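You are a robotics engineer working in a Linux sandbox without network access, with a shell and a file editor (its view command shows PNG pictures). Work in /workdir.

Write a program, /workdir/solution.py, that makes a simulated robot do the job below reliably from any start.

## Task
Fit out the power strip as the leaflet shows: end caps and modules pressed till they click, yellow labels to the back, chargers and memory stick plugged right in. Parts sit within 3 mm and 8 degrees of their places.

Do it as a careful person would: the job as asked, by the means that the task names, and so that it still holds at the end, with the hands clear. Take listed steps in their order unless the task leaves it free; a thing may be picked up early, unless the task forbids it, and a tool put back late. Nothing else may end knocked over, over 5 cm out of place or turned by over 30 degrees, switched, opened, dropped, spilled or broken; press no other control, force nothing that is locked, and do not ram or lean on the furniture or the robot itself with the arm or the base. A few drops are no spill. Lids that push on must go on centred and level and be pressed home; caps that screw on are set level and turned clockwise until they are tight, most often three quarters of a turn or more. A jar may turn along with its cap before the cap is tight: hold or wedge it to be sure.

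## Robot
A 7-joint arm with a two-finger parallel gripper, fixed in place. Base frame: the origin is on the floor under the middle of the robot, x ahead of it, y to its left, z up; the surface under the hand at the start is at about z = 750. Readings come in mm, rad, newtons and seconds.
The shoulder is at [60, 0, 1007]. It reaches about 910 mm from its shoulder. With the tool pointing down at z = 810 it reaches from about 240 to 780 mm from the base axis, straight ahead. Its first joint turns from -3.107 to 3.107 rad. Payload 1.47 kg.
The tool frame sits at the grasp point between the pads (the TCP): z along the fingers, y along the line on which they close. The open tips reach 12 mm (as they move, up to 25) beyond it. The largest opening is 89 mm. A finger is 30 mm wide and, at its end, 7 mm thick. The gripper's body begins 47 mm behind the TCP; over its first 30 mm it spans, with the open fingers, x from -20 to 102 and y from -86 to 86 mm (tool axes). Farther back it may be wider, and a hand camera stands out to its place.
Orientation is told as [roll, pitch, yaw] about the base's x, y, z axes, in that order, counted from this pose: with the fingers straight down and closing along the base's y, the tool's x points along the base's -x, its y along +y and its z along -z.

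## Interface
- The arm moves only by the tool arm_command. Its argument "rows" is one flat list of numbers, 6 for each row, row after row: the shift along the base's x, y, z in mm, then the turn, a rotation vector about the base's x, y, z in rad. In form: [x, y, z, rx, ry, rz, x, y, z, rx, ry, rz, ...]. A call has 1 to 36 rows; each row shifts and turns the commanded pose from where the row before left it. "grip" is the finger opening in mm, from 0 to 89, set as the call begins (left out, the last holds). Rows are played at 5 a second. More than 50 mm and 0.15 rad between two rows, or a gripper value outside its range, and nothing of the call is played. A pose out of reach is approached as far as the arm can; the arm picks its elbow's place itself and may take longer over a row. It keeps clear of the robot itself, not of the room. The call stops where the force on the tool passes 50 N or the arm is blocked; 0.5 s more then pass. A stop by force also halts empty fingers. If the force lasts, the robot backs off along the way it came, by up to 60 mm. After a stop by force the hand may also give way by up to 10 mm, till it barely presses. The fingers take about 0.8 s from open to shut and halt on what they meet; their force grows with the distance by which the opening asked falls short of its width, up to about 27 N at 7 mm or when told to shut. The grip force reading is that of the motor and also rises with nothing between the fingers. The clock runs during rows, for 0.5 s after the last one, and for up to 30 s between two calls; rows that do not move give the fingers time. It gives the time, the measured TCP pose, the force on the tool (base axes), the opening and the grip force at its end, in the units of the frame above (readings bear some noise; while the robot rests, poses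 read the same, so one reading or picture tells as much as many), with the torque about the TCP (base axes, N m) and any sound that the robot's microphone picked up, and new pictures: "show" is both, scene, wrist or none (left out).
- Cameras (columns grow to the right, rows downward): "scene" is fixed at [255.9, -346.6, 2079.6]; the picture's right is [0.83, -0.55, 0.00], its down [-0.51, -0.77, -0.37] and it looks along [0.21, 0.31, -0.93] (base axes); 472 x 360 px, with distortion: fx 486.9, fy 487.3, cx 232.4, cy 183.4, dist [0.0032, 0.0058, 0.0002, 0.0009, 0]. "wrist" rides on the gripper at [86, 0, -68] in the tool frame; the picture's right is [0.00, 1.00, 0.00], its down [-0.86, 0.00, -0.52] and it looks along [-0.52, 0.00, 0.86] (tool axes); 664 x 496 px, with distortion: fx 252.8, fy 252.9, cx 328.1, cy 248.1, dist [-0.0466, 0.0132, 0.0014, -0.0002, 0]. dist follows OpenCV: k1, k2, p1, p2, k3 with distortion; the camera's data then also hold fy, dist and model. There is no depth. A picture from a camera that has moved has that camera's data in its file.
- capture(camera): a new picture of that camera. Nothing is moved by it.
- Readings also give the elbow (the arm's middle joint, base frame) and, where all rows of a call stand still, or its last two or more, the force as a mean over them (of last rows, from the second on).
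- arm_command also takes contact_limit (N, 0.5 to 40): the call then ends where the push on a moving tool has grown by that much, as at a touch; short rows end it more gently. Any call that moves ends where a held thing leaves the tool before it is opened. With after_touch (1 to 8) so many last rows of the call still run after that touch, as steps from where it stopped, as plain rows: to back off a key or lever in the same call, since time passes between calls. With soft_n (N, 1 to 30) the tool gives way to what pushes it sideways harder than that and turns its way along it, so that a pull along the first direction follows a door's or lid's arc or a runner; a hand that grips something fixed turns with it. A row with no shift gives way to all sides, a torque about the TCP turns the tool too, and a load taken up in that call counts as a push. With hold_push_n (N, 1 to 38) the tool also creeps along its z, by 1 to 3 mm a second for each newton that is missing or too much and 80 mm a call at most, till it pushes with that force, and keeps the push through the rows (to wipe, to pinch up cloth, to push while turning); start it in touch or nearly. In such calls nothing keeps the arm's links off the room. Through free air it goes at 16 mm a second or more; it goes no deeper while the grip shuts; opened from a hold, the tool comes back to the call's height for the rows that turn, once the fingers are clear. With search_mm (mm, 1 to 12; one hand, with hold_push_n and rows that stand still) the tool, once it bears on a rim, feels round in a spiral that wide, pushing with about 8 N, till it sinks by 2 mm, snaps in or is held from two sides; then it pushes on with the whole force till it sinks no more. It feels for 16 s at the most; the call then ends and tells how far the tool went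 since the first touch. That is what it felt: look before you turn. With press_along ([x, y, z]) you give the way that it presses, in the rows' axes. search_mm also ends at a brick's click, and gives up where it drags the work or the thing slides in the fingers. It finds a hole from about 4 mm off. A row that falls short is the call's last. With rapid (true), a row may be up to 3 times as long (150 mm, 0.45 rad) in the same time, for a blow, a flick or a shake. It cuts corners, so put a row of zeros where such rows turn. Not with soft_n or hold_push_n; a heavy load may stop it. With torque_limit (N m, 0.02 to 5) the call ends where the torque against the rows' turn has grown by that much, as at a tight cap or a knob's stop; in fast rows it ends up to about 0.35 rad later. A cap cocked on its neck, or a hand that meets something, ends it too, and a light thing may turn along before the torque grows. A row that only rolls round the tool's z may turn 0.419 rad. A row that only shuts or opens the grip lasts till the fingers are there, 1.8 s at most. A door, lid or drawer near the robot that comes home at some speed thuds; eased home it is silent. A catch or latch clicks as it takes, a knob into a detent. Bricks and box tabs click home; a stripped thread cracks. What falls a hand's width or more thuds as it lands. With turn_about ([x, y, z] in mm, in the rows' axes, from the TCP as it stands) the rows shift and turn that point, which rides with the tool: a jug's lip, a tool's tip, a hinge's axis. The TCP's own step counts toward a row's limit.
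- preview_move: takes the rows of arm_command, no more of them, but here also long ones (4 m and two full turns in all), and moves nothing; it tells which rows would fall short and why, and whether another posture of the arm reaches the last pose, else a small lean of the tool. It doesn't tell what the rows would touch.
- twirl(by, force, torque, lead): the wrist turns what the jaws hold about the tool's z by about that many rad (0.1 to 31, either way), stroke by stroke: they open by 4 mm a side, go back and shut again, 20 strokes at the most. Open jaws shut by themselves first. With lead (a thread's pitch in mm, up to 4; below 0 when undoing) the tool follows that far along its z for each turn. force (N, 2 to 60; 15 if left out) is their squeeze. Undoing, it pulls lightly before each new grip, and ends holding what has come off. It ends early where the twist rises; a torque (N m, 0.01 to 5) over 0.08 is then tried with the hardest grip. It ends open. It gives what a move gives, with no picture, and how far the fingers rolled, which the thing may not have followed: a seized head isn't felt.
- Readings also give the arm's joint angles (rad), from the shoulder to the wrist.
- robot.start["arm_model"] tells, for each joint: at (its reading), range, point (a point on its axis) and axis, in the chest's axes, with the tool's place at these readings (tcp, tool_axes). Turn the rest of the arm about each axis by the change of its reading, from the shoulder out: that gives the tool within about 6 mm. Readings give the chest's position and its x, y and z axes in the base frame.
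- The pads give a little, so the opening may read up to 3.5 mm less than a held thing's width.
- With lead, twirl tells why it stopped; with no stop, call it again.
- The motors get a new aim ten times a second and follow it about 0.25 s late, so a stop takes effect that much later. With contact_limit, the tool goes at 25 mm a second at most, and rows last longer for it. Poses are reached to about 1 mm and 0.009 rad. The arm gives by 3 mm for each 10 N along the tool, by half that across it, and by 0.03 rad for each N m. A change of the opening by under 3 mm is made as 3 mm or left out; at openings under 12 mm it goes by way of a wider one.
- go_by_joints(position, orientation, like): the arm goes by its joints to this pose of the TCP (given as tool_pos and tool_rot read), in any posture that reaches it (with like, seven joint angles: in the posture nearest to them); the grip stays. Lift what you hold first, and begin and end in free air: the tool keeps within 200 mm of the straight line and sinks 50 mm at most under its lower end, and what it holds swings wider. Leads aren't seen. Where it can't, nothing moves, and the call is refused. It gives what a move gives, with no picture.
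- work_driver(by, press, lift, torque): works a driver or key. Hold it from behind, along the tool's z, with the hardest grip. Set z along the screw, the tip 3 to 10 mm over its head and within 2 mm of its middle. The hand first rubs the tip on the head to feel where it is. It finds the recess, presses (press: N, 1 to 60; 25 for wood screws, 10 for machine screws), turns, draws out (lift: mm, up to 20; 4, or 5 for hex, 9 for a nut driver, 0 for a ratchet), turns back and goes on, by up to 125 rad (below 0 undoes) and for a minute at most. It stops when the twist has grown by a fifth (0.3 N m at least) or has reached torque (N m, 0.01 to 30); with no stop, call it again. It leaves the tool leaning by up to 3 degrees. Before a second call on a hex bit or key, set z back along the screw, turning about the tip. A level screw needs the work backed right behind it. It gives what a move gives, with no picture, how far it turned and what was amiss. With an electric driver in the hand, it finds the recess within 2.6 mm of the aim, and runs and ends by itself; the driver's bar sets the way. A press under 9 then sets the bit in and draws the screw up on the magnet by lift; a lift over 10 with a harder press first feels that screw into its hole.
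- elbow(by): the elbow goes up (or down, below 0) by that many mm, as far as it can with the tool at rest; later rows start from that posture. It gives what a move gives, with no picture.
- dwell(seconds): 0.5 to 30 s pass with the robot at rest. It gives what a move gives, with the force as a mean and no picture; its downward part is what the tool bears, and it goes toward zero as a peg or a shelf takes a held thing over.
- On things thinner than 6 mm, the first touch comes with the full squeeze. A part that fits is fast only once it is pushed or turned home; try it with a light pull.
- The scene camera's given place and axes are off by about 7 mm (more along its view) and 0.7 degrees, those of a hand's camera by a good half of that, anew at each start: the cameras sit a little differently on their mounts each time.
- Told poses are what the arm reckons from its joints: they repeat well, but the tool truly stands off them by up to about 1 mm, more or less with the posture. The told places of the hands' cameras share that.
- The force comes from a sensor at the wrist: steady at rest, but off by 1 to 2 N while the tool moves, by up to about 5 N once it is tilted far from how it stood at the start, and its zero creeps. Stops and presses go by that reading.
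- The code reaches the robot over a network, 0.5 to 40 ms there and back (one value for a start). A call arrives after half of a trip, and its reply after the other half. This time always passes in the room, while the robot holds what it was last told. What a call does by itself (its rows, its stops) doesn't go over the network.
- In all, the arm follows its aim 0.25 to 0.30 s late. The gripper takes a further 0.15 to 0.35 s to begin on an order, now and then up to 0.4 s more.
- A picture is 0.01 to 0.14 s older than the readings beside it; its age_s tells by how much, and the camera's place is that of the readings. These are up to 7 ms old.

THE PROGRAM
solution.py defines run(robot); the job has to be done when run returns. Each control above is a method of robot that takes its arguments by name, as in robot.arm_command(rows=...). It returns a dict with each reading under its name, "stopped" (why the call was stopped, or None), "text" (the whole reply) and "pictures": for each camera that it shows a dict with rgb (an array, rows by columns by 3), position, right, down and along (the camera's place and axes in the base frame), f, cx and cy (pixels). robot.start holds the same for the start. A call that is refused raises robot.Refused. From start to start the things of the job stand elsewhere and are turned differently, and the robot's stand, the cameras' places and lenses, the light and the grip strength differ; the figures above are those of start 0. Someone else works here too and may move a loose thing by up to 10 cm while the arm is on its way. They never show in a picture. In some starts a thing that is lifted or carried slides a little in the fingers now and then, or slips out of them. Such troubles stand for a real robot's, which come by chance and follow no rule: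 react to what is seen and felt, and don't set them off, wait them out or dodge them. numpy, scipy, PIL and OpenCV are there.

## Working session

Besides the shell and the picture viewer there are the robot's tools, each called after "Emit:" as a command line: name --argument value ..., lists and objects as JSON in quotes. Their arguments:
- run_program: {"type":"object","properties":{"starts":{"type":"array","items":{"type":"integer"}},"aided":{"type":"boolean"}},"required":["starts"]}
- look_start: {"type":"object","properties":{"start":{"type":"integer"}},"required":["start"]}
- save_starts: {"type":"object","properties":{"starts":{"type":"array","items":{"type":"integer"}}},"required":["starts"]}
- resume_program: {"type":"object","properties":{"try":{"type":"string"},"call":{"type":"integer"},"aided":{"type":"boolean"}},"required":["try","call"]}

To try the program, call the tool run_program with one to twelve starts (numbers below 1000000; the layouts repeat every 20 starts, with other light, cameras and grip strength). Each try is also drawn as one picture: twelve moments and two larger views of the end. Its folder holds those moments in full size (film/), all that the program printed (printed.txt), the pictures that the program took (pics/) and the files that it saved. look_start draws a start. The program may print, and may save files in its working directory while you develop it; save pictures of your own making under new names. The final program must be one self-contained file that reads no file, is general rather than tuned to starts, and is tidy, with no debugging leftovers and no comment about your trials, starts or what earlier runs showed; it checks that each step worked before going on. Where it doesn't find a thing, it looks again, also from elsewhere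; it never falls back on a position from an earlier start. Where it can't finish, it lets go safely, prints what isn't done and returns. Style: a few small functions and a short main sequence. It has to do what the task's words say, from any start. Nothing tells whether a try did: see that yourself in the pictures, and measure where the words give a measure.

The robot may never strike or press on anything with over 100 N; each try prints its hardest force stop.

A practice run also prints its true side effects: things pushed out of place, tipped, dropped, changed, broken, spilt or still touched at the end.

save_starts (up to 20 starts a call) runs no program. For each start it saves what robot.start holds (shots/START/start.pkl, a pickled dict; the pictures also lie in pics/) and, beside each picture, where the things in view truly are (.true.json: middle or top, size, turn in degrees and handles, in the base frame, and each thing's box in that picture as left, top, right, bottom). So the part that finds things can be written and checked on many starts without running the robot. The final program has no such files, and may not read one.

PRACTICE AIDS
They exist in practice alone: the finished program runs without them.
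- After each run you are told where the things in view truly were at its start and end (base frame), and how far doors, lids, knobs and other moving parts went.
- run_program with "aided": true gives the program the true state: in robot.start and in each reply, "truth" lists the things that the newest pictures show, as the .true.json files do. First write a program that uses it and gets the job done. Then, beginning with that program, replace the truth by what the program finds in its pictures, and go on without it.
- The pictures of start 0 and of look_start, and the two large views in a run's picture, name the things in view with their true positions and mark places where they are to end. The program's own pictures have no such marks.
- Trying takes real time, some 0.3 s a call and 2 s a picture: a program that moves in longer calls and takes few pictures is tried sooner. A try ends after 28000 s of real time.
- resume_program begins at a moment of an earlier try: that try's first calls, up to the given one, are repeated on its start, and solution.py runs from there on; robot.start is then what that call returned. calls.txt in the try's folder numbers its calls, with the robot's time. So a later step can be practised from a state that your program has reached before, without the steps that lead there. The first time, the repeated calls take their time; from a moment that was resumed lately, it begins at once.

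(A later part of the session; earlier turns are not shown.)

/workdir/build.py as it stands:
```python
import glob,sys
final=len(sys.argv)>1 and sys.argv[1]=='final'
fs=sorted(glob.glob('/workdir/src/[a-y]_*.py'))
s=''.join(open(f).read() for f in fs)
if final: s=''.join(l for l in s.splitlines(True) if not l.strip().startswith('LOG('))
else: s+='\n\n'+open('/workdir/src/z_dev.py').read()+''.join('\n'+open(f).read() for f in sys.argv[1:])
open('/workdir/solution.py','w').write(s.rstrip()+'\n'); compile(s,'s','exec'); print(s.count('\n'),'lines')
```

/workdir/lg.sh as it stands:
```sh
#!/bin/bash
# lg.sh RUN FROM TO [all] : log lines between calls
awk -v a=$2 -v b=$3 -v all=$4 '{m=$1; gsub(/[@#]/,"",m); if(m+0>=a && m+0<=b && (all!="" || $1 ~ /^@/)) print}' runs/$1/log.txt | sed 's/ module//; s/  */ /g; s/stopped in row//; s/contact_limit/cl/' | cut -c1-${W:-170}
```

Emit:
run_program --starts '[210,211,212,213,214,215,216,217,218,219]' --aided false

```text
start 210: the program ran to its end; ended at 637 s after 405 calls; force stops 0; side effects: none; picture: runs/028_start210/film.png
truly, at the start (base frame, mm): power strip middle [570.0, 110.0, 771.0], turned -90.0 degrees; end cap middle [543.0, -143.0, 776.0], turned -113.0 degrees; end cap middle [519.0, -225.0, 776.0], turned -96.0 degrees; switch module middle [635.0, 415.0, 773.0], turned -86.0 degrees; white socket module middle [635.0, 337.0, 773.0], turned -96.0 degrees; orange socket module middle [635.0, 493.0, 773.0], turned -81.0 degrees; usb module middle [550.0, 385.0, 773.0], turned -93.0 degrees; network module middle [550.0, 495.0, 773.0], turned -85.0 degrees; video module middle [450.0, 176.0, 760.0], turned -62.0 degrees; blank module middle [550.0, 440.0, 773.0], turned -88.0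 degrees; white charger middle [611.0, -220.0, 791.0], turned -106.0 degrees; black charger middle [631.0, -153.0, 791.0], turned -106.0 degrees; memory stick middle [592.0, -289.0, 791.0], turned -106.0 degrees; parts tray middle [587.0, -213.0, 763.0], turned -106.0 degrees; spray head middle [816.0, -136.0, 884.0], turned -71.0 degrees
truly, at the end (base frame, mm): power strip middle [651.0, 124.0, 771.0], turned -84.0 degrees; end cap middle [639.0, 254.0, 781.0], turned -85.0 degrees; end cap middle [664.0, -7.0, 781.0], turned -84.0 degrees; switch module middle [643.0, 216.0, 784.0], turned -85.0 degrees; white socket module middle [647.0, 170.0, 784.0], turned -85.0 degrees; orange socket module middle [651.0, 124.0, 784.0], turned -84.0 degrees; usb module middle [655.0, 90.0, 783.0], turned -84.0 degrees; network module middle [657.0, 67.0, 784.0], turned -85.0 degrees; video module middle [659.0, 44.0, 784.0], turned -84.0 degrees; blank module middle [662.0, 20.0, 784.0], turned -84.0 degrees; white charger middle [647.0, 170.0, 819.0], turned -85.0 degrees; black charger middle [651.0, 124.0, 820.0], turned -84.0 degrees; memory stick middle [655.0, 90.0, 818.0], turned -83.0 degrees; spray head middle [816.0, -136.0, 884.0], turned -71.0 degrees; leaflet middle [877.0, 167.0, 883.0], turned -100.0 degrees; spray trigger middle [826.0, -165.0, 960.0], turned to -0.0 degrees (shut 0.0, open 19.0)
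truly, parts that move: spray trigger turns from 0 (shut) to 19 (open) degrees: -0 at the start, -0 to -0 on the way, -0 at the end; spray nozzle turns from 0 (shut) to 90 (open) degrees: 0 at the start, 0 to 0 on the way, 0 at the end
left end cap: the strip can't be made out from near by; looking again
The strip is fitted out.

start 211: the program ran to its end; ended at 754 s after 441 calls; force stops 0; side effects: none; picture: runs/028_start211/film.png
truly, at the start (base frame, mm): power strip middle [547.0, 0.0, 771.0], turned 101.0 degrees; end cap middle [511.0, -244.0, 776.0], turned -101.0 degrees; end cap middle [505.0, -329.0, 776.0], turned -84.0 degrees; switch module middle [585.0, 315.0, 773.0], turned -86.0 degrees; white socket module middle [585.0, 237.0, 773.0], turned -96.0 degrees; orange socket module middle [585.0, 393.0, 773.0], turned -81.0 degrees; usb module middle [500.0, 285.0, 773.0], turned -93.0 degrees; network module middle [500.0, 395.0, 773.0], turned -85.0 degrees; video module middle [421.0, 242.0, 760.0], turned -174.0 degrees; blank module middle [500.0, 340.0, 773.0], turned -88.0 degrees; white charger middle [594.0, -306.0, 791.0], turned -94.0 degrees; black charger middle [599.0, -236.0, 791.0], turned -94.0 degrees; memory stick middle [589.0, -377.0, 791.0], turned -94.0 degrees; parts tray middle [565.0, 315.0, 755.0], turned -90.0 degrees
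truly, at the end (base frame, mm): power strip middle [547.0, 0.0, 771.0], turned 101.0 degrees; end cap middle [571.0, -129.0, 781.0], turned 101.0 degrees; end cap middle [523.0, 129.0, 781.0], turned 101.0 degrees; switch module middle [564.0, -91.0, 784.0], turned 100.0 degrees; white socket module middle [556.0, -46.0, 784.0], turned 101.0 degrees; orange socket module middle [547.0, -1.0, 784.0], turned 101.0 degrees; usb module middle [541.0, 33.0, 783.0], turned 101.0 degrees; network module middle [537.0, 56.0, 785.0], turned 101.0 degrees; video module middle [532.0, 79.0, 784.0], turned 101.0 degrees; blank module middle [528.0, 102.0, 783.0], turned 101.0 degrees; white charger middle [556.0, -46.0, 819.0], turned 101.0 degrees; black charger middle [547.0, -1.0, 819.0], turned 101.0 degrees; memory stick middle [541.0, 33.0, 818.0], turned 101.0 degrees; leaflet middle [799.0, 73.0, 883.0], turned -89.0 degrees; spray head middle [766.0, -236.0, 884.0], turned -71.0 degrees; parts tray middle [565.0, 315.0, 755.0], turned -90.0 degrees
truly, parts that move: spray trigger turns from 0 (shut) to 19 (open) degrees: -0 at the start, -0 to -0 on the way, -0 at the end; spray nozzle turns from 0 (shut) to 90 (open) degrees: 0 at the start, 0 to 0 on the way, 0 at the end
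usb module: the fingers missed it; looking again
video module: the arm fell short of a pose; looking again
The strip is fitted out.

start 212: the program ran to its end; ended at 576 s after 366 calls; force stops 0; side effects: none; picture: runs/028_start212/film.png
truly, at the start (base frame, mm): power strip middle [546.0, 53.0, 771.0], turned -109.0 degrees; end cap middle [502.0, -218.0, 776.0], turned -94.0 degrees; end cap middle [506.0, -303.0, 776.0], turned -77.0 degrees; switch module middle [576.0, 352.0, 773.0], turned -85.0 degrees; white socket module middle [577.0, 274.0, 773.0], turned -95.0 degrees; orange socket module middle [575.0, 430.0, 773.0], turned -80.0 degrees; usb module middle [491.0, 321.0, 773.0], turned -92.0 degrees; network module middle [490.0, 431.0, 773.0], turned -84.0 degrees; video module middle [493.0, 284.0, 764.0], turned 89.0 degrees; blank module middle [490.0, 376.0, 773.0], turned -87.0 degrees; white charger middle [592.0, -268.0, 791.0], turned -87.0 degrees; black charger middle [588.0, -198.0, 791.0], turned -87.0 degrees; memory stick middle [596.0, -340.0, 791.0], turned -87.0 degrees; parts tray middle [556.0, 352.0, 755.0], turned -89.0 degrees; leaflet middle [803.0, 161.0, 883.0], turned -87.0 degrees
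truly, at the end (base frame, mm): power strip middle [546.0, 53.0, 771.0], turned -109.0 degrees; end cap middle [503.0, -71.0, 781.0], turned -109.0 degrees; end cap middle [588.0, 177.0, 781.0], turned -109.0 degrees; switch module middle [575.0, 140.0, 784.0], turned -109.0 degrees; white socket module middle [561.0, 97.0, 784.0], turned -109.0 degrees; orange socket module middle [546.0, 54.0, 784.0], turned -109.0 degrees; usb module middle [535.0, 21.0, 784.0], turned -109.0 degrees; network module middle [528.0, -1.0, 784.0], turned -109.0 degrees; video module middle [520.0, -23.0, 784.0], turned -109.0 degrees; blank module middle [513.0, -45.0, 783.0], turned -109.0 degrees; white charger middle [561.0, 97.0, 819.0], turned -109.0 degrees; black charger middle [546.0, 54.0, 819.0], turned -109.0 degrees; memory stick middle [535.0, 22.0, 819.0], turned -109.0 degrees; spray head middle [766.0, -186.0, 884.0], turned -71.0 degrees; spray trigger middle [776.0, -215.0, 960.0], turned to -0.0 degrees (shut 0.0, open 19.0); leaflet middle [803.0, 161.0, 883.0], turned -87.0 degrees
truly, parts that move: spray trigger turns from 0 (shut) to 19 (open) degrees: -0 at the start, -0 to -0 on the way, -0 at the end; spray nozzle turns from 0 (shut) to 90 (open) degrees: 0 at the start, 0 to 0 on the way, 0 at the end
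The strip is fitted out.

start 213: the program ran to its end; ended at 499 s after 318 calls; force stops 0; side effects: none; picture: runs/028_start213/film.png
truly, at the start (base frame, mm): power strip middle [570.0, 10.0, 771.0], turned -90.0 degrees; end cap middle [508.0, -278.0, 776.0], turned -85.0 degrees; end cap middle [526.0, -361.0, 776.0], turned -68.0 degrees; switch module middle [635.0, 315.0, 773.0], turned -86.0 degrees; white socket module middle [635.0, 237.0, 773.0], turned -96.0 degrees; orange socket module middle [635.0, 393.0, 773.0], turned -81.0 degrees; usb module middle [550.0, 285.0, 773.0], turned -93.0 degrees; network module middle [550.0, 395.0, 773.0], turned -85.0 degrees; video module middle [550.0, 232.0, 773.0], turned -98.0 degrees; blank module middle [550.0, 340.0, 773.0], turned -88.0 degrees; white charger middle [605.0, -313.0, 791.0], turned -78.0 degrees; black charger middle [589.0, -245.0, 791.0], turned -78.0 degrees; memory stick middle [620.0, -383.0, 791.0], turned -78.0 degrees; parts tray middle [615.0, 315.0, 755.0], turned -90.0 degrees
truly, at the end (base frame, mm): power strip middle [570.0, 10.0, 771.0], turned -90.0 degrees; end cap middle [570.0, -121.0, 781.0], turned -90.0 degrees; end cap middle [570.0, 141.0, 781.0], turned -90.0 degrees; switch module middle [570.0, 102.0, 784.0], turned -90.0 degrees; white socket module middle [570.0, 56.0, 784.0], turned -90.0 degrees; orange socket module middle [570.0, 11.0, 784.0], turned -90.0 degrees; usb module middle [570.0, -24.0, 783.0], turned -90.0 degrees; network module middle [570.0, -47.0, 784.0], turned -90.0 degrees; video module middle [570.0, -70.0, 784.0], turned -90.0 degrees; blank module middle [570.0, -94.0, 784.0], turned -90.0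 degrees; white charger middle [570.0, 57.0, 819.0], turned -90.0 degrees; black charger middle [570.0, 11.0, 819.0], turned -90.0 degrees; memory stick middle [571.0, -24.0, 818.0], turned -90.0 degrees; spray head middle [816.0, -236.0, 884.0], turned -71.0 degrees; spray trigger middle [826.0, -265.0, 960.0], turned to -0.0 degrees (shut 0.0, open 19.0); leaflet middle [881.0, 62.0, 883.0], turned -93.0 degrees
truly, parts that move: spray trigger turns from 0 (shut) to 19 (open) degrees: -0 at the start, -0 to -0 on the way, -0 at the end; spray nozzle turns from 0 (shut) to 90 (open) degrees: 0 at the start, 0 to 0 on the way, 0 at the end
The strip is fitted out.

start 214: the program ran to its end; ended at 559 s after 356 calls; force stops 0; side effects: none; picture: runs/028_start214/film.png
truly, at the start (base frame, mm): power strip middle [570.0, 60.0, 771.0], turned -90.0 degrees; end cap middle [507.0, -211.0, 776.0], turned -91.0 degrees; end cap middle [515.0, -296.0, 776.0], turned -74.0 degrees; switch module middle [635.0, 365.0, 773.0], turned -86.0 degrees; white socket module middle [635.0, 287.0, 773.0], turned -96.0 degrees; orange socket module middle [635.0, 443.0, 773.0], turned -81.0 degrees; usb module middle [550.0, 335.0, 773.0], turned -93.0 degrees; network module middle [550.0, 445.0, 773.0], turned -85.0 degrees; video module middle [431.0, 311.0, 760.0], turned 160.0 degrees; blank module middle [550.0, 390.0, 773.0], turned -88.0 degrees; white charger middle [599.0, -257.0, 791.0], turned -84.0 degrees; black charger middle [592.0, -187.0, 791.0], turned -84.0 degrees; memory stick middle [606.0, -329.0, 791.0], turned -84.0 degrees; parts tray middle [615.0, 365.0, 755.0], turned -90.0 degrees
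truly, at the end (base frame, mm): power strip middle [570.0, 60.0, 771.0], turned -90.0 degrees; end cap middle [570.0, -71.0, 781.0], turned -90.0 degrees; end cap middle [570.0, 191.0, 781.0], turned -90.0 degrees; switch module middle [570.0, 152.0, 784.0], turned -90.0 degrees; white socket module middle [570.0, 106.0, 784.0], turned -90.0 degrees; orange socket module middle [570.0, 61.0, 784.0], turned -90.0 degrees; usb module middle [570.0, 26.0, 783.0], turned -89.0 degrees; network module middle [570.0, 3.0, 784.0], turned -90.0 degrees; video module middle [570.0, -21.0, 784.0], turned -90.0 degrees; blank module middle [570.0, -44.0, 784.0], turned -90.0 degrees; white charger middle [570.0, 107.0, 819.0], turned -90.0 degrees; black charger middle [570.0, 61.0, 819.0], turned -90.0 degrees; memory stick middle [570.0, 26.0, 819.0], turned -89.0 degrees; spray head middle [816.0, -186.0, 884.0], turned -71.0 degrees; spray trigger middle [826.0, -215.0, 960.0], turned to -0.0 degrees (shut 0.0, open 19.0); leaflet middle [863.0, 171.0, 883.0], turned -89.0 degrees
truly, parts that move: spray trigger turns from 0 (shut) to 19 (open) degrees: -0 at the start, -0 to -0 on the way, -0 at the end; spray nozzle turns from 0 (shut) to 90 (open) degrees: 0 at the start, 0 to 0 on the way, 0 at the end
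The strip is fitted out.

start 215: the program ran to its end; ended at 552 s after 349 calls; force stops 0; side effects: none; picture: runs/028_start215/film.png
truly, at the start (base frame, mm): power strip middle [533.0, 16.0, 771.0], turned -112.0 degrees; end cap middle [497.0, -284.0, 776.0], turned -84.0 degrees; end cap middle [516.0, -367.0, 776.0], turned -67.0 degrees; switch module middle [585.0, 315.0, 773.0], turned -86.0 degrees; white socket module middle [585.0, 237.0, 773.0], turned -96.0 degrees; orange socket module middle [585.0, 393.0, 773.0], turned -81.0 degrees; usb module middle [500.0, 285.0, 773.0], turned -93.0 degrees; network module middle [500.0, 395.0, 773.0], turned -85.0 degrees; video module middle [404.0, 260.0, 760.0], turned 44.0 degrees; blank module middle [500.0, 340.0, 773.0], turned -88.0 degrees; white charger middle [594.0, -318.0, 791.0], turned -77.0 degrees; black charger middle [579.0, -250.0, 791.0], turned -77.0 degrees; memory stick middle [610.0, -388.0, 791.0], turned -77.0 degrees; spray head middle [766.0, -236.0, 884.0], turned -71.0 degrees; spray trigger middle [776.0, -265.0, 960.0], turned to -0.0 degrees (shut 0.0, open 19.0); spray nozzle middle [783.0, -287.0, 995.0], turned to 0.0 degrees (shut 0.0, open 90.0)
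truly, at the end (base frame, mm): power strip middle [533.0, 16.0, 771.0], turned -112.0 degrees; end cap middle [582.0, 138.0, 781.0], turned -112.0 degrees; end cap middle [484.0, -106.0, 781.0], turned -112.0 degrees; switch module middle [567.0, 102.0, 784.0], turned -112.0 degrees; white socket module middle [550.0, 59.0, 784.0], turned -112.0 degrees; orange socket module middle [533.0, 17.0, 784.0], turned -112.0 degrees; usb module middle [521.0, -15.0, 783.0], turned -112.0 degrees; network module middle [512.0, -37.0, 784.0], turned -112.0 degrees; video module middle [503.0, -59.0, 784.0], turned -112.0 degrees; blank module middle [494.0, -80.0, 783.0], turned -112.0 degrees; white charger middle [550.0, 59.0, 819.0], turned -112.0 degrees; black charger middle [533.0, 17.0, 819.0], turned -112.0 degrees; memory stick middle [521.0, -15.0, 818.0], turned -112.0 degrees; spray head middle [766.0, -236.0, 884.0], turned -71.0 degrees; leaflet middle [819.0, 87.0, 883.0], turned -95.0 degrees; spray bottle middle [764.0, -231.0, 850.0], turned -71.0 degrees
truly, parts that move: spray trigger turns from 0 (shut) to 19 (open) degrees: -0 at the start, -0 to -0 on the way, -0 at the end; spray nozzle turns from 0 (shut) to 90 (open) degrees: 0 at the start, 0 to 0 on the way, 0 at the end
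The strip is fitted out.

start 216: the program ran to its end; ended at 640 s after 398 calls; force stops 1, the hardest at 50 N; side effects: none; picture: runs/028_start216/film.png
truly, at the start (base frame, mm): power strip middle [620.0, -40.0, 771.0], turned -90.0 degrees; end cap middle [599.0, -330.0, 776.0], turned -104.0 degrees; end cap middle [588.0, -414.0, 776.0], turned -87.0 degrees; switch module middle [685.0, 265.0, 773.0], turned -86.0 degrees; white socket module middle [685.0, 187.0, 773.0], turned -96.0 degrees; orange socket module middle [685.0, 343.0, 773.0], turned -81.0 degrees; usb module middle [600.0, 235.0, 773.0], turned -93.0 degrees; network module middle [600.0, 345.0, 773.0], turned -85.0 degrees; video module middle [535.0, 78.0, 760.0], turned 5.0 degrees; blank module middle [600.0, 290.0, 773.0], turned -88.0 degrees; white charger middle [678.0, -396.0, 791.0], turned -97.0 degrees; black charger middle [687.0, -326.0, 791.0], turned -97.0 degrees; memory stick middle [669.0, -467.0, 791.0], turned -97.0 degrees; parts tray middle [665.0, 265.0, 755.0], turned -90.0 degrees
truly, at the end (base frame, mm): power strip middle [620.0, -40.0, 771.0], turned -90.0 degrees; end cap middle [620.0, 91.0, 781.0], turned -90.0 degrees; end cap middle [620.0, -171.0, 781.0], turned -90.0 degrees; switch module middle [620.0, 52.0, 784.0], turned -90.0 degrees; white socket module middle [620.0, 6.0, 784.0], turned -90.0 degrees; orange socket module middle [620.0, -39.0, 784.0], turned -90.0 degrees; usb module middle [620.0, -74.0, 783.0], turned -90.0 degrees; network module middle [620.0, -97.0, 784.0], turned -90.0 degrees; video module middle [620.0, -121.0, 784.0], turned -90.0 degrees; blank module middle [620.0, -144.0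, 785.0], turned -90.0 degrees; white charger middle [620.0, 6.0, 819.0], turned -90.0 degrees; black charger middle [620.0, -40.0, 819.0], turned -90.0 degrees; memory stick middle [621.0, -74.0, 818.0], turned 89.0 degrees; spray head middle [866.0, -286.0, 884.0], turned -71.0 degrees; spray trigger middle [876.0, -315.0, 960.0], turned to -0.0 degrees (shut 0.0, open 19.0); leaflet middle [911.0, 42.0, 883.0], turned -84.0 degrees
truly, parts that move: spray trigger turns from 0 (shut) to 19 (open) degrees: -0 at the start, -0 to -0 on the way, -0 at the end; spray nozzle turns from 0 (shut) to 90 (open) degrees: 0 at the start, 0 to 0 on the way, 0 at the end
The strip is fitted out.

start 217: the program ran to its end; ended at 637 s after 390 calls; force stops 0; side effects: none; picture: runs/028_start217/film.png
truly, at the start (base frame, mm): power strip middle [520.0, 60.0, 771.0], turned -90.0 degrees; end cap middle [479.0, -230.0, 776.0], turned -86.0 degrees; end cap middle [495.0, -313.0, 776.0], turned -69.0 degrees; switch module middle [585.0, 365.0, 773.0], turned -86.0 degrees; white socket module middle [585.0, 287.0, 773.0], turned -96.0 degrees; orange socket module middle [585.0, 443.0, 773.0], turned -81.0 degrees; usb module middle [500.0, 335.0, 773.0], turned -93.0 degrees; network module middle [500.0, 445.0, 773.0], turned -85.0 degrees; video module middle [389.0, 301.0, 760.0], turned 154.0 degrees; blank module middle [500.0, 390.0, 773.0], turned -88.0 degrees; white charger middle [575.0, -267.0, 791.0], turned -79.0 degrees; black charger middle [561.0, -198.0, 791.0], turned -79.0 degrees; memory stick middle [588.0, -338.0, 791.0], turned -79.0 degrees; spray head middle [766.0, -186.0, 884.0], turned -71.0 degrees;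 parts tray middle [550.0, -272.0, 763.0], turned -79.0 degrees; spray trigger middle [776.0, -215.0, 960.0], turned to -0.0 degrees (shut 0.0, open 19.0)
truly, at the end (base frame, mm): power strip middle [520.0, 60.0, 771.0], turned -90.0 degrees; end cap middle [520.0, -71.0, 781.0], turned -90.0 degrees; end cap middle [520.0, 191.0, 781.0], turned -91.0 degrees; switch module middle [520.0, 152.0, 784.0], turned -90.0 degrees; white socket module middle [520.0, 107.0, 784.0], turned -90.0 degrees; orange socket module middle [520.0, 61.0, 784.0], turned -90.0 degrees; usb module middle [520.0, 26.0, 783.0], turned -90.0 degrees; network module middle [520.0, 3.0, 785.0], turned -90.0 degrees; video module middle [520.0, -21.0, 784.0], turned -90.0 degrees; blank module middle [520.0, -44.0, 783.0], turned -90.0 degrees; white charger middle [520.0, 106.0, 819.0], turned -90.0 degrees; black charger middle [520.0, 61.0, 819.0], turned -90.0 degrees; memory stick middle [521.0, 26.0, 819.0], turned -90.0 degrees; spray head middle [766.0, -186.0, 884.0], turned -71.0 degrees; leaflet middle [814.0, 109.0, 883.0], turned -92.0 degrees; spray trigger middle [776.0, -215.0, 960.0], turned to -0.0 degrees (shut 0.0, open 19.0)
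truly, parts that move: spray trigger turns from 0 (shut) to 19 (open) degrees: -0 at the start, -0 to -0 on the way, -0 at the end
left end cap: it slipped out of the fingers; looking again
The strip is fitted out.

start 218: the program ran to its end; ended at 535 s after 342 calls; force stops 0; side effects: none; picture: runs/028_start218/film.png
truly, at the start (base frame, mm): power strip middle [520.0, 60.0, 771.0], turned -90.0 degrees; end cap middle [463.0, -228.0, 776.0], turned -101.0 degrees; end cap middle [458.0, -313.0, 776.0], turned -84.0 degrees; switch module middle [578.0, 385.0, 773.0], turned -85.0 degrees; white socket module middle [580.0, 307.0, 773.0], turned -95.0 degrees; orange socket module middle [576.0, 463.0, 773.0], turned -80.0 degrees; usb module middle [494.0, 353.0, 773.0], turned -92.0 degrees; network module middle [491.0, 463.0, 773.0], turned -84.0 degrees; video module middle [495.0, 300.0, 773.0], turned -97.0 degrees; blank module middle [492.0, 408.0, 773.0], turned -87.0 degrees; white charger middle [546.0, -288.0, 791.0], turned -94.0 degrees; black charger middle [551.0, -218.0, 791.0], turned -94.0 degrees; memory stick middle [542.0, -360.0, 791.0], turned -94.0 degrees; parts tray middle [558.0, 385.0, 755.0], turned -89.0 degrees
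truly, at the end (base frame, mm): power strip middle [520.0, 60.0, 771.0], turned -90.0 degrees; end cap middle [520.0, 191.0, 781.0], turned -90.0 degrees; end cap middle [520.0, -71.0, 781.0], turned -90.0 degrees; switch module middle [520.0, 152.0, 784.0], turned -90.0 degrees; white socket module middle [520.0, 107.0, 784.0], turned -90.0 degrees; orange socket module middle [520.0, 61.0, 784.0], turned -90.0 degrees; usb module middle [520.0, 26.0, 783.0], turned -90.0 degrees; network module middle [520.0, 3.0, 784.0], turned -90.0 degrees; video module middle [520.0, -20.0, 785.0], turned -90.0 degrees; blank module middle [520.0, -44.0, 784.0], turned -90.0 degrees; white charger middle [520.0, 107.0, 819.0], turned -90.0 degrees; black charger middle [520.0, 60.0, 819.0], turned -90.0 degrees; memory stick middle [520.0, 26.0, 818.0], turned -90.0 degrees; leaflet middle [780.0, 120.0, 883.0], turned -90.0 degrees; spray head middle [766.0, -186.0, 884.0], turned -71.0 degrees; spray trigger middle [776.0, -215.0, 960.0], turned to -0.0 degrees (shut 0.0, open 19.0)
truly, parts that move: spray trigger turns from 0 (shut) to 19 (open) degrees: -0 at the start, -0 to -0 on the way, -0 at the end; spray nozzle turns from 0 (shut) to 90 (open) degrees: 0 at the start, 0 to 0 on the way, 0 at the end
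The strip is fitted out.

start 219: the program ran to its end; ended at 635 s after 396 calls; force stops 0; side effects: none; picture: runs/028_start219/film.png
truly, at the start (base frame, mm): power strip middle [520.0, 60.0, 771.0], turned -90.0 degrees; end cap middle [513.0, -228.0, 776.0], turned -108.0 degrees; end cap middle [497.0, -312.0, 776.0], turned -91.0 degrees; switch module middle [585.0, 365.0, 773.0], turned -86.0 degrees; white socket module middle [585.0, 287.0, 773.0], turned -96.0 degrees; orange socket module middle [585.0, 443.0, 773.0], turned -81.0 degrees; usb module middle [500.0, 335.0, 773.0], turned -93.0 degrees; network module middle [500.0, 445.0, 773.0], turned -85.0 degrees; video module middle [428.0, 305.0, 760.0], turned -52.0 degrees; blank module middle [500.0, 390.0, 773.0], turned -88.0 degrees; white charger middle [588.0, -298.0, 791.0], turned -101.0 degrees; black charger middle [601.0, -229.0, 791.0], turned -101.0 degrees; memory stick middle [575.0, -369.0, 791.0], turned -101.0 degrees; parts tray middle [564.0, -294.0, 763.0], turned -101.0 degrees; spray head middle [766.0, -186.0, 884.0], turned -71.0 degrees; spray bottle middle [764.0, -181.0, 850.0], turned -71.0 degrees
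truly, at the end (base frame, mm): power strip middle [520.0, 60.0, 771.0], turned -90.0 degrees; end cap middle [520.0, 191.0, 781.0], turned -90.0 degrees; end cap middle [520.0, -71.0, 781.0], turned -90.0 degrees; switch module middle [520.0, 152.0, 784.0], turned -90.0 degrees; white socket module middle [520.0, 107.0, 784.0], turned -90.0 degrees; orange socket module middle [520.0, 61.0, 784.0], turned -90.0 degrees; usb module middle [520.0, 26.0, 783.0], turned -90.0 degrees; network module middle [520.0, 3.0, 784.0], turned -90.0 degrees; video module middle [520.0, -21.0, 784.0], turned -90.0 degrees; blank module middle [520.0, -44.0, 783.0], turned -90.0 degrees; white charger middle [520.0, 106.0, 819.0], turned -90.0 degrees; black charger middle [520.0, 61.0, 819.0], turned -90.0 degrees; memory stick middle [520.0, 25.0, 819.0], turned -90.0 degrees; spray head middle [766.0, -186.0, 884.0], turned -71.0 degrees; leaflet middle [811.0, 114.0, 883.0], turned -96.0 degrees; spray bottle middle [764.0, -181.0, 850.0], turned -71.0 degrees
truly, parts that move: spray trigger turns from 0 (shut) to 19 (open) degrees: -0 at the start, -0 to -0 on the way, -0 at the end
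video module: the fingers met something beside it; looking again
The strip is fitted out.
```

```bash
cd /workdir && python build.py
```

```text
1394 lines
```

Emit:
run_program --starts '[216,211,219,204]' --aided true

```text
start 216: the program ran to its end; ended at 578 s after 367 calls; force stops 0; side effects: none; picture: runs/029_start216/film.png
truly, at the start (base frame, mm): power strip middle [620.0, -40.0, 771.0], turned -90.0 degrees; end cap middle [599.0, -330.0, 776.0], turned -104.0 degrees; end cap middle [588.0, -414.0, 776.0], turned -87.0 degrees; switch module middle [685.0, 265.0, 773.0], turned -86.0 degrees; white socket module middle [685.0, 187.0, 773.0], turned -96.0 degrees; orange socket module middle [685.0, 343.0, 773.0], turned -81.0 degrees; usb module middle [600.0, 235.0, 773.0], turned -93.0 degrees; network module middle [600.0, 345.0, 773.0], turned -85.0 degrees; video module middle [535.0, 78.0, 760.0], turned 5.0 degrees; blank module middle [600.0, 290.0, 773.0], turned -88.0 degrees; white charger middle [678.0, -396.0, 791.0], turned -97.0 degrees; black charger middle [687.0, -326.0, 791.0], turned -97.0 degrees; memory stick middle [669.0, -467.0, 791.0], turned -97.0 degrees; parts tray middle [665.0, 265.0, 755.0], turned -90.0 degrees
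truly, at the end (base frame, mm): power strip middle [620.0, -40.0, 771.0], turned -90.0 degrees; end cap middle [620.0, 91.0, 781.0], turned -90.0 degrees; end cap middle [620.0, -171.0, 781.0], turned -90.0 degrees; switch module middle [620.0, 52.0, 784.0], turned -90.0 degrees; white socket module middle [620.0, 6.0, 784.0], turned -90.0 degrees; orange socket module middle [620.0, -39.0, 784.0], turned -90.0 degrees; usb module middle [621.0, -74.0, 783.0], turned -90.0 degrees; network module middle [620.0, -97.0, 785.0], turned -90.0 degrees; video module middle [620.0, -121.0, 784.0], turned -90.0 degrees; blank module middle [620.0, -144.0, 784.0], turned -90.0 degrees; white charger middle [620.0, 7.0, 819.0], turned -90.0 degrees; black charger middle [620.0, -40.0, 819.0], turned -90.0 degrees; memory stick middle [621.0, -74.0, 818.0], turned 90.0 degrees; spray head middle [866.0, -286.0, 884.0], turned -71.0 degrees; spray trigger middle [876.0, -315.0, 960.0], turned to -0.0 degrees (shut 0.0, open 19.0); leaflet middle [911.0, 42.0, 883.0], turned -84.0 degrees
truly, parts that move: spray trigger turns from 0 (shut) to 19 (open) degrees: -0 at the start, -0 to -0 on the way, -0 at the end; spray nozzle turns from 0 (shut) to 90 (open) degrees: 0 at the start, 0 to 0 on the way, 0 at the end
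The strip is fitted out.

start 211: the program ran to its end; ended at 808 s after 464 calls; force stops 0; side effects: none; picture: runs/029_start211/film.png
truly, at the start (base frame, mm): power strip middle [547.0, 0.0, 771.0], turned 101.0 degrees; end cap middle [511.0, -244.0, 776.0], turned -101.0 degrees; end cap middle [505.0, -329.0, 776.0], turned -84.0 degrees; switch module middle [585.0, 315.0, 773.0], turned -86.0 degrees; white socket module middle [585.0, 237.0, 773.0], turned -96.0 degrees; orange socket module middle [585.0, 393.0, 773.0], turned -81.0 degrees; usb module middle [500.0, 285.0, 773.0], turned -93.0 degrees; network module middle [500.0, 395.0, 773.0], turned -85.0 degrees; video module middle [421.0, 242.0, 760.0], turned -174.0 degrees; blank module middle [500.0, 340.0, 773.0], turned -88.0 degrees; white charger middle [594.0, -306.0, 791.0], turned -94.0 degrees; black charger middle [599.0, -236.0, 791.0], turned -94.0 degrees; memory stick middle [589.0, -377.0, 791.0], turned -94.0 degrees; parts tray middle [565.0, 315.0, 755.0], turned -90.0 degrees
truly, at the end (base frame, mm): power strip middle [546.0, 0.0, 771.0], turned 101.0 degrees; end cap middle [571.0, -129.0, 781.0], turned 101.0 degrees; end cap middle [522.0, 129.0, 781.0], turned 101.0 degrees; switch module middle [564.0, -91.0, 784.0], turned 101.0 degrees; white socket module middle [555.0, -46.0, 784.0], turned 101.0 degrees; orange socket module middle [547.0, -1.0, 784.0], turned 101.0 degrees; usb module middle [540.0, 33.0, 783.0], turned 101.0 degrees; network module middle [536.0, 56.0, 784.0], turned 101.0 degrees; video module middle [531.0, 79.0, 784.0], turned 101.0 degrees; blank module middle [527.0, 102.0, 783.0], turned 101.0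 degrees; white charger middle [555.0, -46.0, 820.0], turned 101.0 degrees; black charger middle [546.0, -1.0, 819.0], turned 101.0 degrees; memory stick middle [541.0, 33.0, 818.0], turned 100.0 degrees; leaflet middle [799.0, 73.0, 883.0], turned -89.0 degrees; spray head middle [766.0, -236.0, 884.0], turned -71.0 degrees; parts tray middle [565.0, 315.0, 755.0], turned -90.0 degrees
truly, parts that move: spray trigger turns from 0 (shut) to 19 (open) degrees: -0 at the start, -0 to -0 on the way, -0 at the end; spray nozzle turns from 0 (shut) to 90 (open) degrees: 0 at the start, 0 to 0 on the way, 0 at the end
video module: it slipped out of the fingers; looking again
video module: it slipped out of the fingers; looking again
The strip is fitted out.

start 219: the program ran to its end; ended at 628 s after 390 calls; force stops 0; side effects: none; picture: runs/029_start219/film.png
truly, at the start (base frame, mm): power strip middle [520.0, 60.0, 771.0], turned -90.0 degrees; end cap middle [513.0, -228.0, 776.0], turned -108.0 degrees; end cap middle [497.0, -312.0, 776.0], turned -91.0 degrees; switch module middle [585.0, 365.0, 773.0], turned -86.0 degrees; white socket module middle [585.0, 287.0, 773.0], turned -96.0 degrees; orange socket module middle [585.0, 443.0, 773.0], turned -81.0 degrees; usb module middle [500.0, 335.0, 773.0], turned -93.0 degrees; network module middle [500.0, 445.0, 773.0], turned -85.0 degrees; video module middle [428.0, 305.0, 760.0], turned -52.0 degrees; blank module middle [500.0, 390.0, 773.0], turned -88.0 degrees; white charger middle [588.0, -298.0, 791.0], turned -101.0 degrees; black charger middle [601.0, -229.0, 791.0], turned -101.0 degrees; memory stick middle [575.0, -369.0, 791.0], turned -101.0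 degrees; parts tray middle [564.0, -294.0, 763.0], turned -101.0 degrees; spray head middle [766.0, -186.0, 884.0], turned -71.0 degrees; spray bottle middle [764.0, -181.0, 850.0], turned -71.0 degrees
truly, at the end (base frame, mm): power strip middle [520.0, 60.0, 771.0], turned -90.0 degrees; end cap middle [520.0, 191.0, 781.0], turned -90.0 degrees; end cap middle [520.0, -71.0, 781.0], turned -90.0 degrees; switch module middle [520.0, 152.0, 784.0], turned -90.0 degrees; white socket module middle [520.0, 107.0, 784.0], turned -90.0 degrees; orange socket module middle [520.0, 61.0, 784.0], turned -90.0 degrees; usb module middle [520.0, 26.0, 783.0], turned -89.0 degrees; network module middle [520.0, 3.0, 784.0], turned -90.0 degrees; video module middle [520.0, -21.0, 784.0], turned -90.0 degrees; blank module middle [520.0, -44.0, 783.0], turned -90.0 degrees; white charger middle [520.0, 107.0, 819.0], turned -90.0 degrees; black charger middle [520.0, 61.0, 819.0], turned -90.0 degrees; memory stick middle [520.0, 26.0, 818.0], turned -90.0 degrees; spray head middle [766.0, -186.0, 884.0], turned -71.0 degrees; leaflet middle [811.0, 114.0, 883.0], turned -96.0 degrees; spray bottle middle [764.0, -181.0, 850.0], turned -71.0 degrees
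truly, parts that move: spray trigger turns from 0 (shut) to 19 (open) degrees: -0 at the start, -0 to -0 on the way, -0 at the end
video module: the fingers met something beside it; looking again
The strip is fitted out.

start 204: the program ran to its end; ended at 596 s after 371 calls; force stops 0; side effects: none; picture: runs/029_start204/film.png
truly, at the start (base frame, mm): power strip middle [545.0, -51.0, 771.0], turned -74.0 degrees; end cap middle [497.0, -318.0, 776.0], turned -106.0 degrees; end cap middle [483.0, -402.0, 776.0], turned -89.0 degrees; switch module middle [585.0, 265.0, 773.0], turned -86.0 degrees; white socket module middle [585.0, 187.0, 773.0], turned -96.0 degrees; orange socket module middle [585.0, 343.0, 773.0], turned -81.0 degrees; usb module middle [500.0, 235.0, 773.0], turned -93.0 degrees; network module middle [500.0, 345.0, 773.0], turned -85.0 degrees; video module middle [425.0, 159.0, 760.0], turned 27.0 degrees; blank module middle [500.0, 290.0, 773.0], turned -88.0 degrees; white charger middle [574.0, -386.0, 791.0], turned -99.0 degrees; black charger middle [585.0, -317.0, 791.0], turned -99.0 degrees; memory stick middle [562.0, -457.0, 791.0], turned -99.0 degrees; spray head middle [766.0, -286.0, 884.0], turned -71.0 degrees; parts tray middle [549.0, -382.0, 763.0], turned -99.0 degrees
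truly, at the end (base frame, mm): power strip middle [545.0, -51.0, 771.0], turned -74.0 degrees; end cap middle [582.0, -177.0, 781.0], turned -74.0 degrees; end cap middle [508.0, 75.0, 781.0], turned -74.0 degrees; switch module middle [519.0, 38.0, 784.0], turned -74.0 degrees; white socket module middle [532.0, -6.0, 784.0], turned -74.0 degrees; orange socket module middle [545.0, -50.0, 784.0], turned -74.0 degrees; usb module middle [555.0, -83.0, 783.0], turned -73.0 degrees; network module middle [561.0, -106.0, 784.0], turned -74.0 degrees; video module middle [568.0, -128.0, 784.0], turned -74.0 degrees; blank module middle [574.0, -150.0, 785.0], turned -74.0 degrees; white charger middle [532.0, -6.0, 819.0], turned -74.0 degrees; black charger middle [545.0, -51.0, 819.0], turned -74.0 degrees; memory stick middle [555.0, -83.0, 818.0], turned -74.0 degrees; spray head middle [766.0, -286.0, 884.0], turned -71.0 degrees; leaflet middle [797.0, 66.0, 883.0], turned -93.0 degrees; spray bottle middle [764.0, -281.0, 850.0], turned -71.0 degrees
truly, parts that move: spray nozzle turns from 0 (shut) to 90 (open) degrees: 0 at the start, 0 to 0 on the way, 0 at the end
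video module: the fingers met something beside it; looking again
The strip is fitted out.
```

```bash
cd /workdir && for s in 211 219 204; do echo == $s; grep -n "^@" runs/029_start$s/log.txt | cut -d: -f2- | grep -B3 -A1 "TROUBLE" | sed 's/ module//; s/  */ /g' | cut -c1-175; done; grep -c . runs/028_start216/calls.txt; grep -v "arm_command$\|capture$" runs/028_start216/calls.txt | head
```

```text
== 211
@208 held video 0.93 at [379.6 329.1 803.7] yaw -134 tilt 1 ERR [-0.4 0.1 -0.3] dyaw -0.3 ttilt 0 moved [0.1 0.22 0.88] [-0.05 1.19 0.05]
@215 close video 0.88 at [380.3 330.1 768.4] yaw -133 tilt 0 ERR [-0.7 0.1 -0.6] dyaw -0.5 ttilt 0
@215 grasp video seat w 45 tcp [ 5.85 0. 54. ] z [ 0. 0. -1.] x [-1. 0. -0.]
@221 TROUBLE it slipped out of the fingers
@241 strip 0.86 [545.85 0.09 749.7 ]
--
@241 found white charger 0.72 at [ 593.3 -304.8 790.5] yaw -91 tilt 0 ERR [-0.7 1.2 -0.5] dyaw 2.7 ttilt 0
@244 close video 0.87 at [460.8 63.2 759.8] yaw -132 tilt 86 ERR [-0.2 0.2 -0.2] dyaw -0.3 ttilt 85
@244 grasp video [382.86 406.85 758.52] w 40 tcp [19.52 -0. 5. ] z [-1. 0. -0.] x [ 0. -0. -1.]
@250 TROUBLE it slipped out of the fingers
@270 strip 0.84 [545.87 0.39 749.54]
== 219
@185 check network 0.73 [ 0.45 0.21 -0.77] at [520.3 2.7 783. ] yaw -90 tilt 1 ERR [ 0.3 -0.3 -1. ] dyaw 0.1 ttilt 1
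@187 close video 0.84 at [428.1 305.4 760.3] yaw 129 tilt 85 ERR [0.1 0.4 0.3] dyaw -179.5 ttilt 85
@187 grasp video [ 393.99 -343.89 758.52] w 40 tcp [-20.02 0. 8. ] z [ 1. 0. -0.] x [-0. 0. -1.]
@190 TROUBLE the fingers met something beside it
@210 strip 0.83 [520.85 60.71 750.28]
== 204
@176 check network 0.79 [ 0.42 0.54 -0.58] at [ 560.9 -105. 782.5] yaw -74 tilt 0 ERR [-0.1 1. -1.5] dyaw 0.2 ttilt 1
@178 close video 0.89 at [424.1 159. 758.4] yaw -153 tilt 85 ERR [-0.9 0. -1.6] dyaw -179.9 ttilt 85
@178 grasp video [393.99 343.89 758.52] w 40 tcp [-20.02 0. 8. ] z [ 1. 0. -0.] x [-0. 0. -1.]
@181 TROUBLE the fingers met something beside it
@201 strip 0.89 [545.75 -50.53 749.62]
398
2 4.5 s go_by_joints
46 107.4 s go_by_joints
253 429.2 s go_by_joints
```

```bash
cd /workdir && W=185 ./lg.sh 029_start219 186 191 all;  W=150 ./lg.sh 029_start219 210 216 | grep video; W=185 ./lg.sh 029_start204 177 182 all; W=150 ./lg.sh 029_start204 201 206 | grep video; awk '{t=$2; d=t-p; p=t; if(d>6) printf "%s:%s(%.0f) ",$1,t,d}' runs/028_start216/calls.txt; echo; awk '{t=$2; d=t-p; p=t; if(d>6) printf "%s:%s(%.0f) ",$1,t,d}' runs/029_start216/calls.txt; echo; grep -h "^@.* \(grasp\|inserted\|pressed\)" runs/029_start216/log.txt | cut -c1-130
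```

```text
 #186 t311 p[437.5, 295.0, 830.6] r[-0.003, -0.087, 2.248] F[-0.1, 0.1, 0.5] op 88.7 
@187 close video 0.84 at [428.1 305.4 760.3] yaw 129 tilt 85 ERR [0.1 0.4 0.3] dyaw -179.5 ttilt 85
@187 grasp video [ 393.99 -343.89 758.52] w 40 tcp [-20.02 0. 8. ] z [ 1. 0. -0.] x [-0. 0. -1.]
 #188 t312 p[435.6, 295.4, 831.1] r[-0.003, -0.087, 2.249] F[0.0, 0.4, 0.0] op 49.9 {'grip': 50.0} 
 #189 t315 p[437.6, 295.2, 783.2] r[-0.012, -0.087, 2.252] F[-0.3, -0.1, 1.5] op 49.9 {'cl': 5} [' 3: TOUCH']
 #190 t316 p[437.4, 295.2, 785.6] r[-0.012, -0.087, 2.252] F[0.1, 0.2, -0.1] op 49.9 
@190 TROUBLE the fingers met something beside it
 #191 t318 p[437.4, 295.3, 785.6] r[-0.012, -0.087, 2.252] F[-0.1, 0.2, 0.0] op 56.1 {'grip': 55.9} 
@210 found video 0.95 at [428.2 305.3 760.3] yaw 128 tilt 86 ERR [0.2 0.3 0.3] dyaw -179.5 ttilt 85
@212 close video 0.85 at [428.1 305.4 760. ] yaw 128 tilt 86 ERR [0.1 0.4 0. ] dyaw -179.9 ttilt 85
@212 grasp video [382.86 406.85 758.52] w 45 tcp [-27.9 0. 28.95] z [ 0.98 0. -0.17] x [-0.17 0. -0.98]
 #177 t298 p[435.4, 167.5, 829.7] r[0.003, -0.089, -2.656] F[-0.2, 0.3, 0.2] op 88.9 
@178 close video 0.89 at [424.1 159. 758.4] yaw -153 tilt 85 ERR [-0.9 0. -1.6] dyaw -179.9 ttilt 85
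@178 grasp video [393.99 343.89 758.52] w 40 tcp [-20.02 0. 8. ] z [ 1. 0. -0.] x [-0. 0. -1.]
 #179 t300 p[436.2, 164.2, 829.7] r[-0.005, -0.097, -2.667] F[-0.1, 0.1, 0.0] op 49.9 {'grip': 50.0} 
 #180 t303 p[435.6, 164.5, 785.2] r[-0.003, -0.097, -2.667] F[-0.4, 0.1, 1.1] op 49.9 {'cl': 5} [' 3: TOUCH']
 #181 t304 p[435.5, 164.6, 787.2] r[-0.005, -0.096, -2.667] F[-0.2, 0.1, 0.1] op 49.9 
@181 TROUBLE the fingers met something beside it
 #182 t305 p[435.6, 164.6, 787.2] r[-0.005, -0.096, -2.667] F[-0.1, 0.0, 0.1] op 56.1 {'grip': 55.9} 
@201 found video 0.91 at [424.7 159.5 759.5] yaw -153 tilt 85 ERR [-0.3 0.5 -0.5] dyaw -179.8 ttilt 85
@203 close video 0.85 at [424.7 159.2 759.3] yaw -153 tilt 85 ERR [-0.3 0.2 -0.7] dyaw -179.7 ttilt 85
@203 grasp video [382.86 406.85 758.52] w 45 tcp [-30.86 0. 29.48] z [ 0.98 0. -0.17] x [-0.17 0. -0.98]
14:24.8(9) 25:77.1(36) 64:153.5(26) 85:187.9(8) 91:200.5(7) 285:478.2(7) 381:620.6(7) 
14:24.6(9) 25:76.7(36) 54:125.8(8) 60:138.4(7) 250:412.5(7) 349:557.3(7) 
@26 grasp left end cap seat w 57 tcp [-5.8   0.   51.05] z [-0.  0. -1.] x [ 1. -0. -0.]
@37 inserted left end cap True over seat -0.22 room 31.31
@43 grasp right end cap seat w 57 tcp [ 6.2  -0.   47.05] z [-0.  0. -1.] x [ 1. -0. -0.]
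@55 inserted right end cap True over seat 0.1 room 26.34
@61 grasp switch module seat w 45 tcp [ 0.1  0.  54. ] z [ 0.  0. -1.] x [-1.  0. -0.]
@78 inserted switch module True over seat -0.56 room 1.69
@84 grasp white socket module seat w 45 tcp [ 0.1  0.  54. ] z [ 0.  0. -1.] x [-1.  0. -0.]
@101 inserted white socket module True over seat 0.09 room 1.35
@107 grasp orange socket module seat w 45 tcp [ 3.1  0.  54. ] z [ 0.  0. -1.] x [-1.  0. -0.]
@125 inserted orange socket module True over seat -0.59 room 1.42
@131 grasp usb module seat w 45 tcp [ 5.85  0.   54.  ] z [ 0.  0. -1.] x [-1.  0. -0.]
@154 inserted usb module True over seat -0.19 room 1.11
@160 grasp network module seat w 45 tcp [ 5.85  0.   54.  ] z [ 0.  0. -1.] x [-1.  0. -0.]
@182 inserted network module True over seat 0.08 room 2.07
@188 grasp video module [501.54 186.68 758.52] w 40 tcp [19.52 -0.    8.  ] z [-1.  0. -0.] x [ 0. -0. -1.]
@205 grasp video module [483.69 179.13 750.  ] w 45 tcp [14.8 -0.  41.1] z [-0.5   0.   -0.87] x [ 0.87 -0.   -0.5 ]
@222 grasp video module seat w 45 tcp [ 5.85 -0.   54.  ] z [-0.  0. -1.] x [ 1. -0. -0.]
@245 inserted video module True over seat -0.58 room 1.17
@251 grasp blank module seat w 45 tcp [-0.15  0.   50.  ] z [ 0.  0. -1.] x [-1.  0. -0.]
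@273 inserted blank module False over seat 8.52 room -1.47
@289 pressed blank module True over seat 0.45
@294 grasp white charger seat w 20 tcp [-22.3    0.    67.73] z [ 0.17 -0.   -0.98] x [ 0.98 -0.    0.17]
@312 inserted white charger True over seat -0.55 room 19.45
@318 grasp black charger seat w 20 tcp [ 0.2 -0.  77.6] z [-0.  0. -1.] x [ 1. -0. -0.]
@337 inserted black charger True over seat -2.14 room 29.72
@343 grasp memory stick seat w 18 tcp [-15.38   0.    48.01] z [ 0.5  -0.   -0.87] x [ 0.87 -0.    0.5 ]
@362 inserted memory stick True over seat -4.04 room 3.78
```

```bash
cd /workdir && sed -n 50,92p runs/028_start216/calls.txt | awk '{printf "%s:%s%s ",$1,$2,($4=="capture"?"C":"")}'; echo; cat > solution.py <<'EOF'
def run(robot):
    print(robot.start['text'][:1500])
EOF
```

```text
50:113.4 51:113.4C 52:115.4 53:115.4C 54:117.2 55:117.2C 56:119.0 57:119.0C 58:121.7 59:121.7C 60:124.7 61:124.7C 62:127.7 63:127.7C 64:153.5 65:153.5C 66:155.6 67:158.4 68:160.1 69:161.9 70:163.0 71:164.9 72:165.0C 73:166.0 74:167.5 75:168.7 76:172.7 77:173.7 78:174.6 79:175.6 80:176.5 81:176.6C 82:177.7 83:179.2 84:180.4 85:187.9 86:188.8 87:190.6 88:191.7 89:193.7 90:193.7C 91:200.5 92:200.5C 
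```

Emit:
resume_program --try "028_start216" --call 64 --aided true

```text
start 216: the program ran to its end; ended at 153 s after 0 calls; force stops 0; side effects: none; picture: runs/030_start216/film.png
truly, at the start (base frame, mm): power strip middle [620.0, -40.0, 771.0], turned -90.0 degrees; end cap middle [599.0, -330.0, 776.0], turned -104.0 degrees; end cap middle [588.0, -414.0, 776.0], turned -87.0 degrees; switch module middle [685.0, 265.0, 773.0], turned -86.0 degrees; white socket module middle [685.0, 187.0, 773.0], turned -96.0 degrees; orange socket module middle [685.0, 343.0, 773.0], turned -81.0 degrees; usb module middle [600.0, 235.0, 773.0], turned -93.0 degrees; network module middle [600.0, 345.0, 773.0], turned -85.0 degrees; video module middle [535.0, 78.0, 760.0], turned 5.0 degrees; blank module middle [600.0, 290.0, 773.0], turned -88.0 degrees; white charger middle [678.0, -396.0, 791.0], turned -97.0 degrees; black charger middle [687.0, -326.0, 791.0], turned -97.0 degrees; memory stick middle [669.0, -467.0, 791.0], turned -97.0 degrees; parts tray middle [665.0, 265.0, 755.0], turned -90.0 degrees
truly, at the end (base frame, mm): power strip middle [620.0, -40.0, 771.0], turned -90.0 degrees; end cap middle [620.0, 91.0, 781.0], turned -90.0 degrees; end cap middle [588.0, -414.0, 776.0], turned -87.0 degrees; switch module middle [685.0, 265.0, 773.0], turned -86.0 degrees; white socket module middle [685.0, 187.0, 773.0], turned -96.0 degrees; orange socket module middle [685.0, 343.0, 773.0], turned -81.0 degrees; usb module middle [600.0, 235.0, 773.0], turned -93.0 degrees; network module middle [600.0, 345.0, 773.0], turned -85.0 degrees; video module middle [535.0, 78.0, 760.0], turned 5.0 degrees; blank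 module middle [600.0, 290.0, 773.0], turned -88.0 degrees; white charger middle [678.0, -396.0, 791.0], turned -97.0 degrees; black charger middle [687.0, -326.0, 791.0], turned -97.0 degrees; memory stick middle [669.0, -467.0, 791.0], turned -97.0 degrees; parts tray middle [653.0, -393.0, 763.0], turned -97.0 degrees; spray bottle middle [864.0, -281.0, 850.0], turned -71.0 degrees; spray trigger middle [876.0, -315.0, 960.0], turned to -0.0 degrees (shut 0.0, open 19.0)
truly, parts that move: spray trigger turns from 0 (shut) to 19 (open) degrees: -0 at the start, -0 to -0 on the way, -0 at the end
time_s: 153.5
tool_pos: [587.7, -419.5, 850.5]
tool_rot: [-0.005, -0.002, 1.611]
wrist_force: [0.2, 0.2, 0.2]
moment: [-0.03, 0.05, -0.01]
opening: 88.8
grip_force: 0.0
joint angles: [-0.55, 0.848, -0.204, 1.145, 0.171, 1.162, 0.775]
elbow: [271.0, -142.2, 1161.9]
joints allow a turn about the tool's z of: [2.443, -4.189]
chest position: [-0.0, 0.1, 1007.0]
chest axes: [[1.0, 0.0, 0.0], [0.0, 1.0, 0.0], [0.0, 0.0, 1.0]]
```

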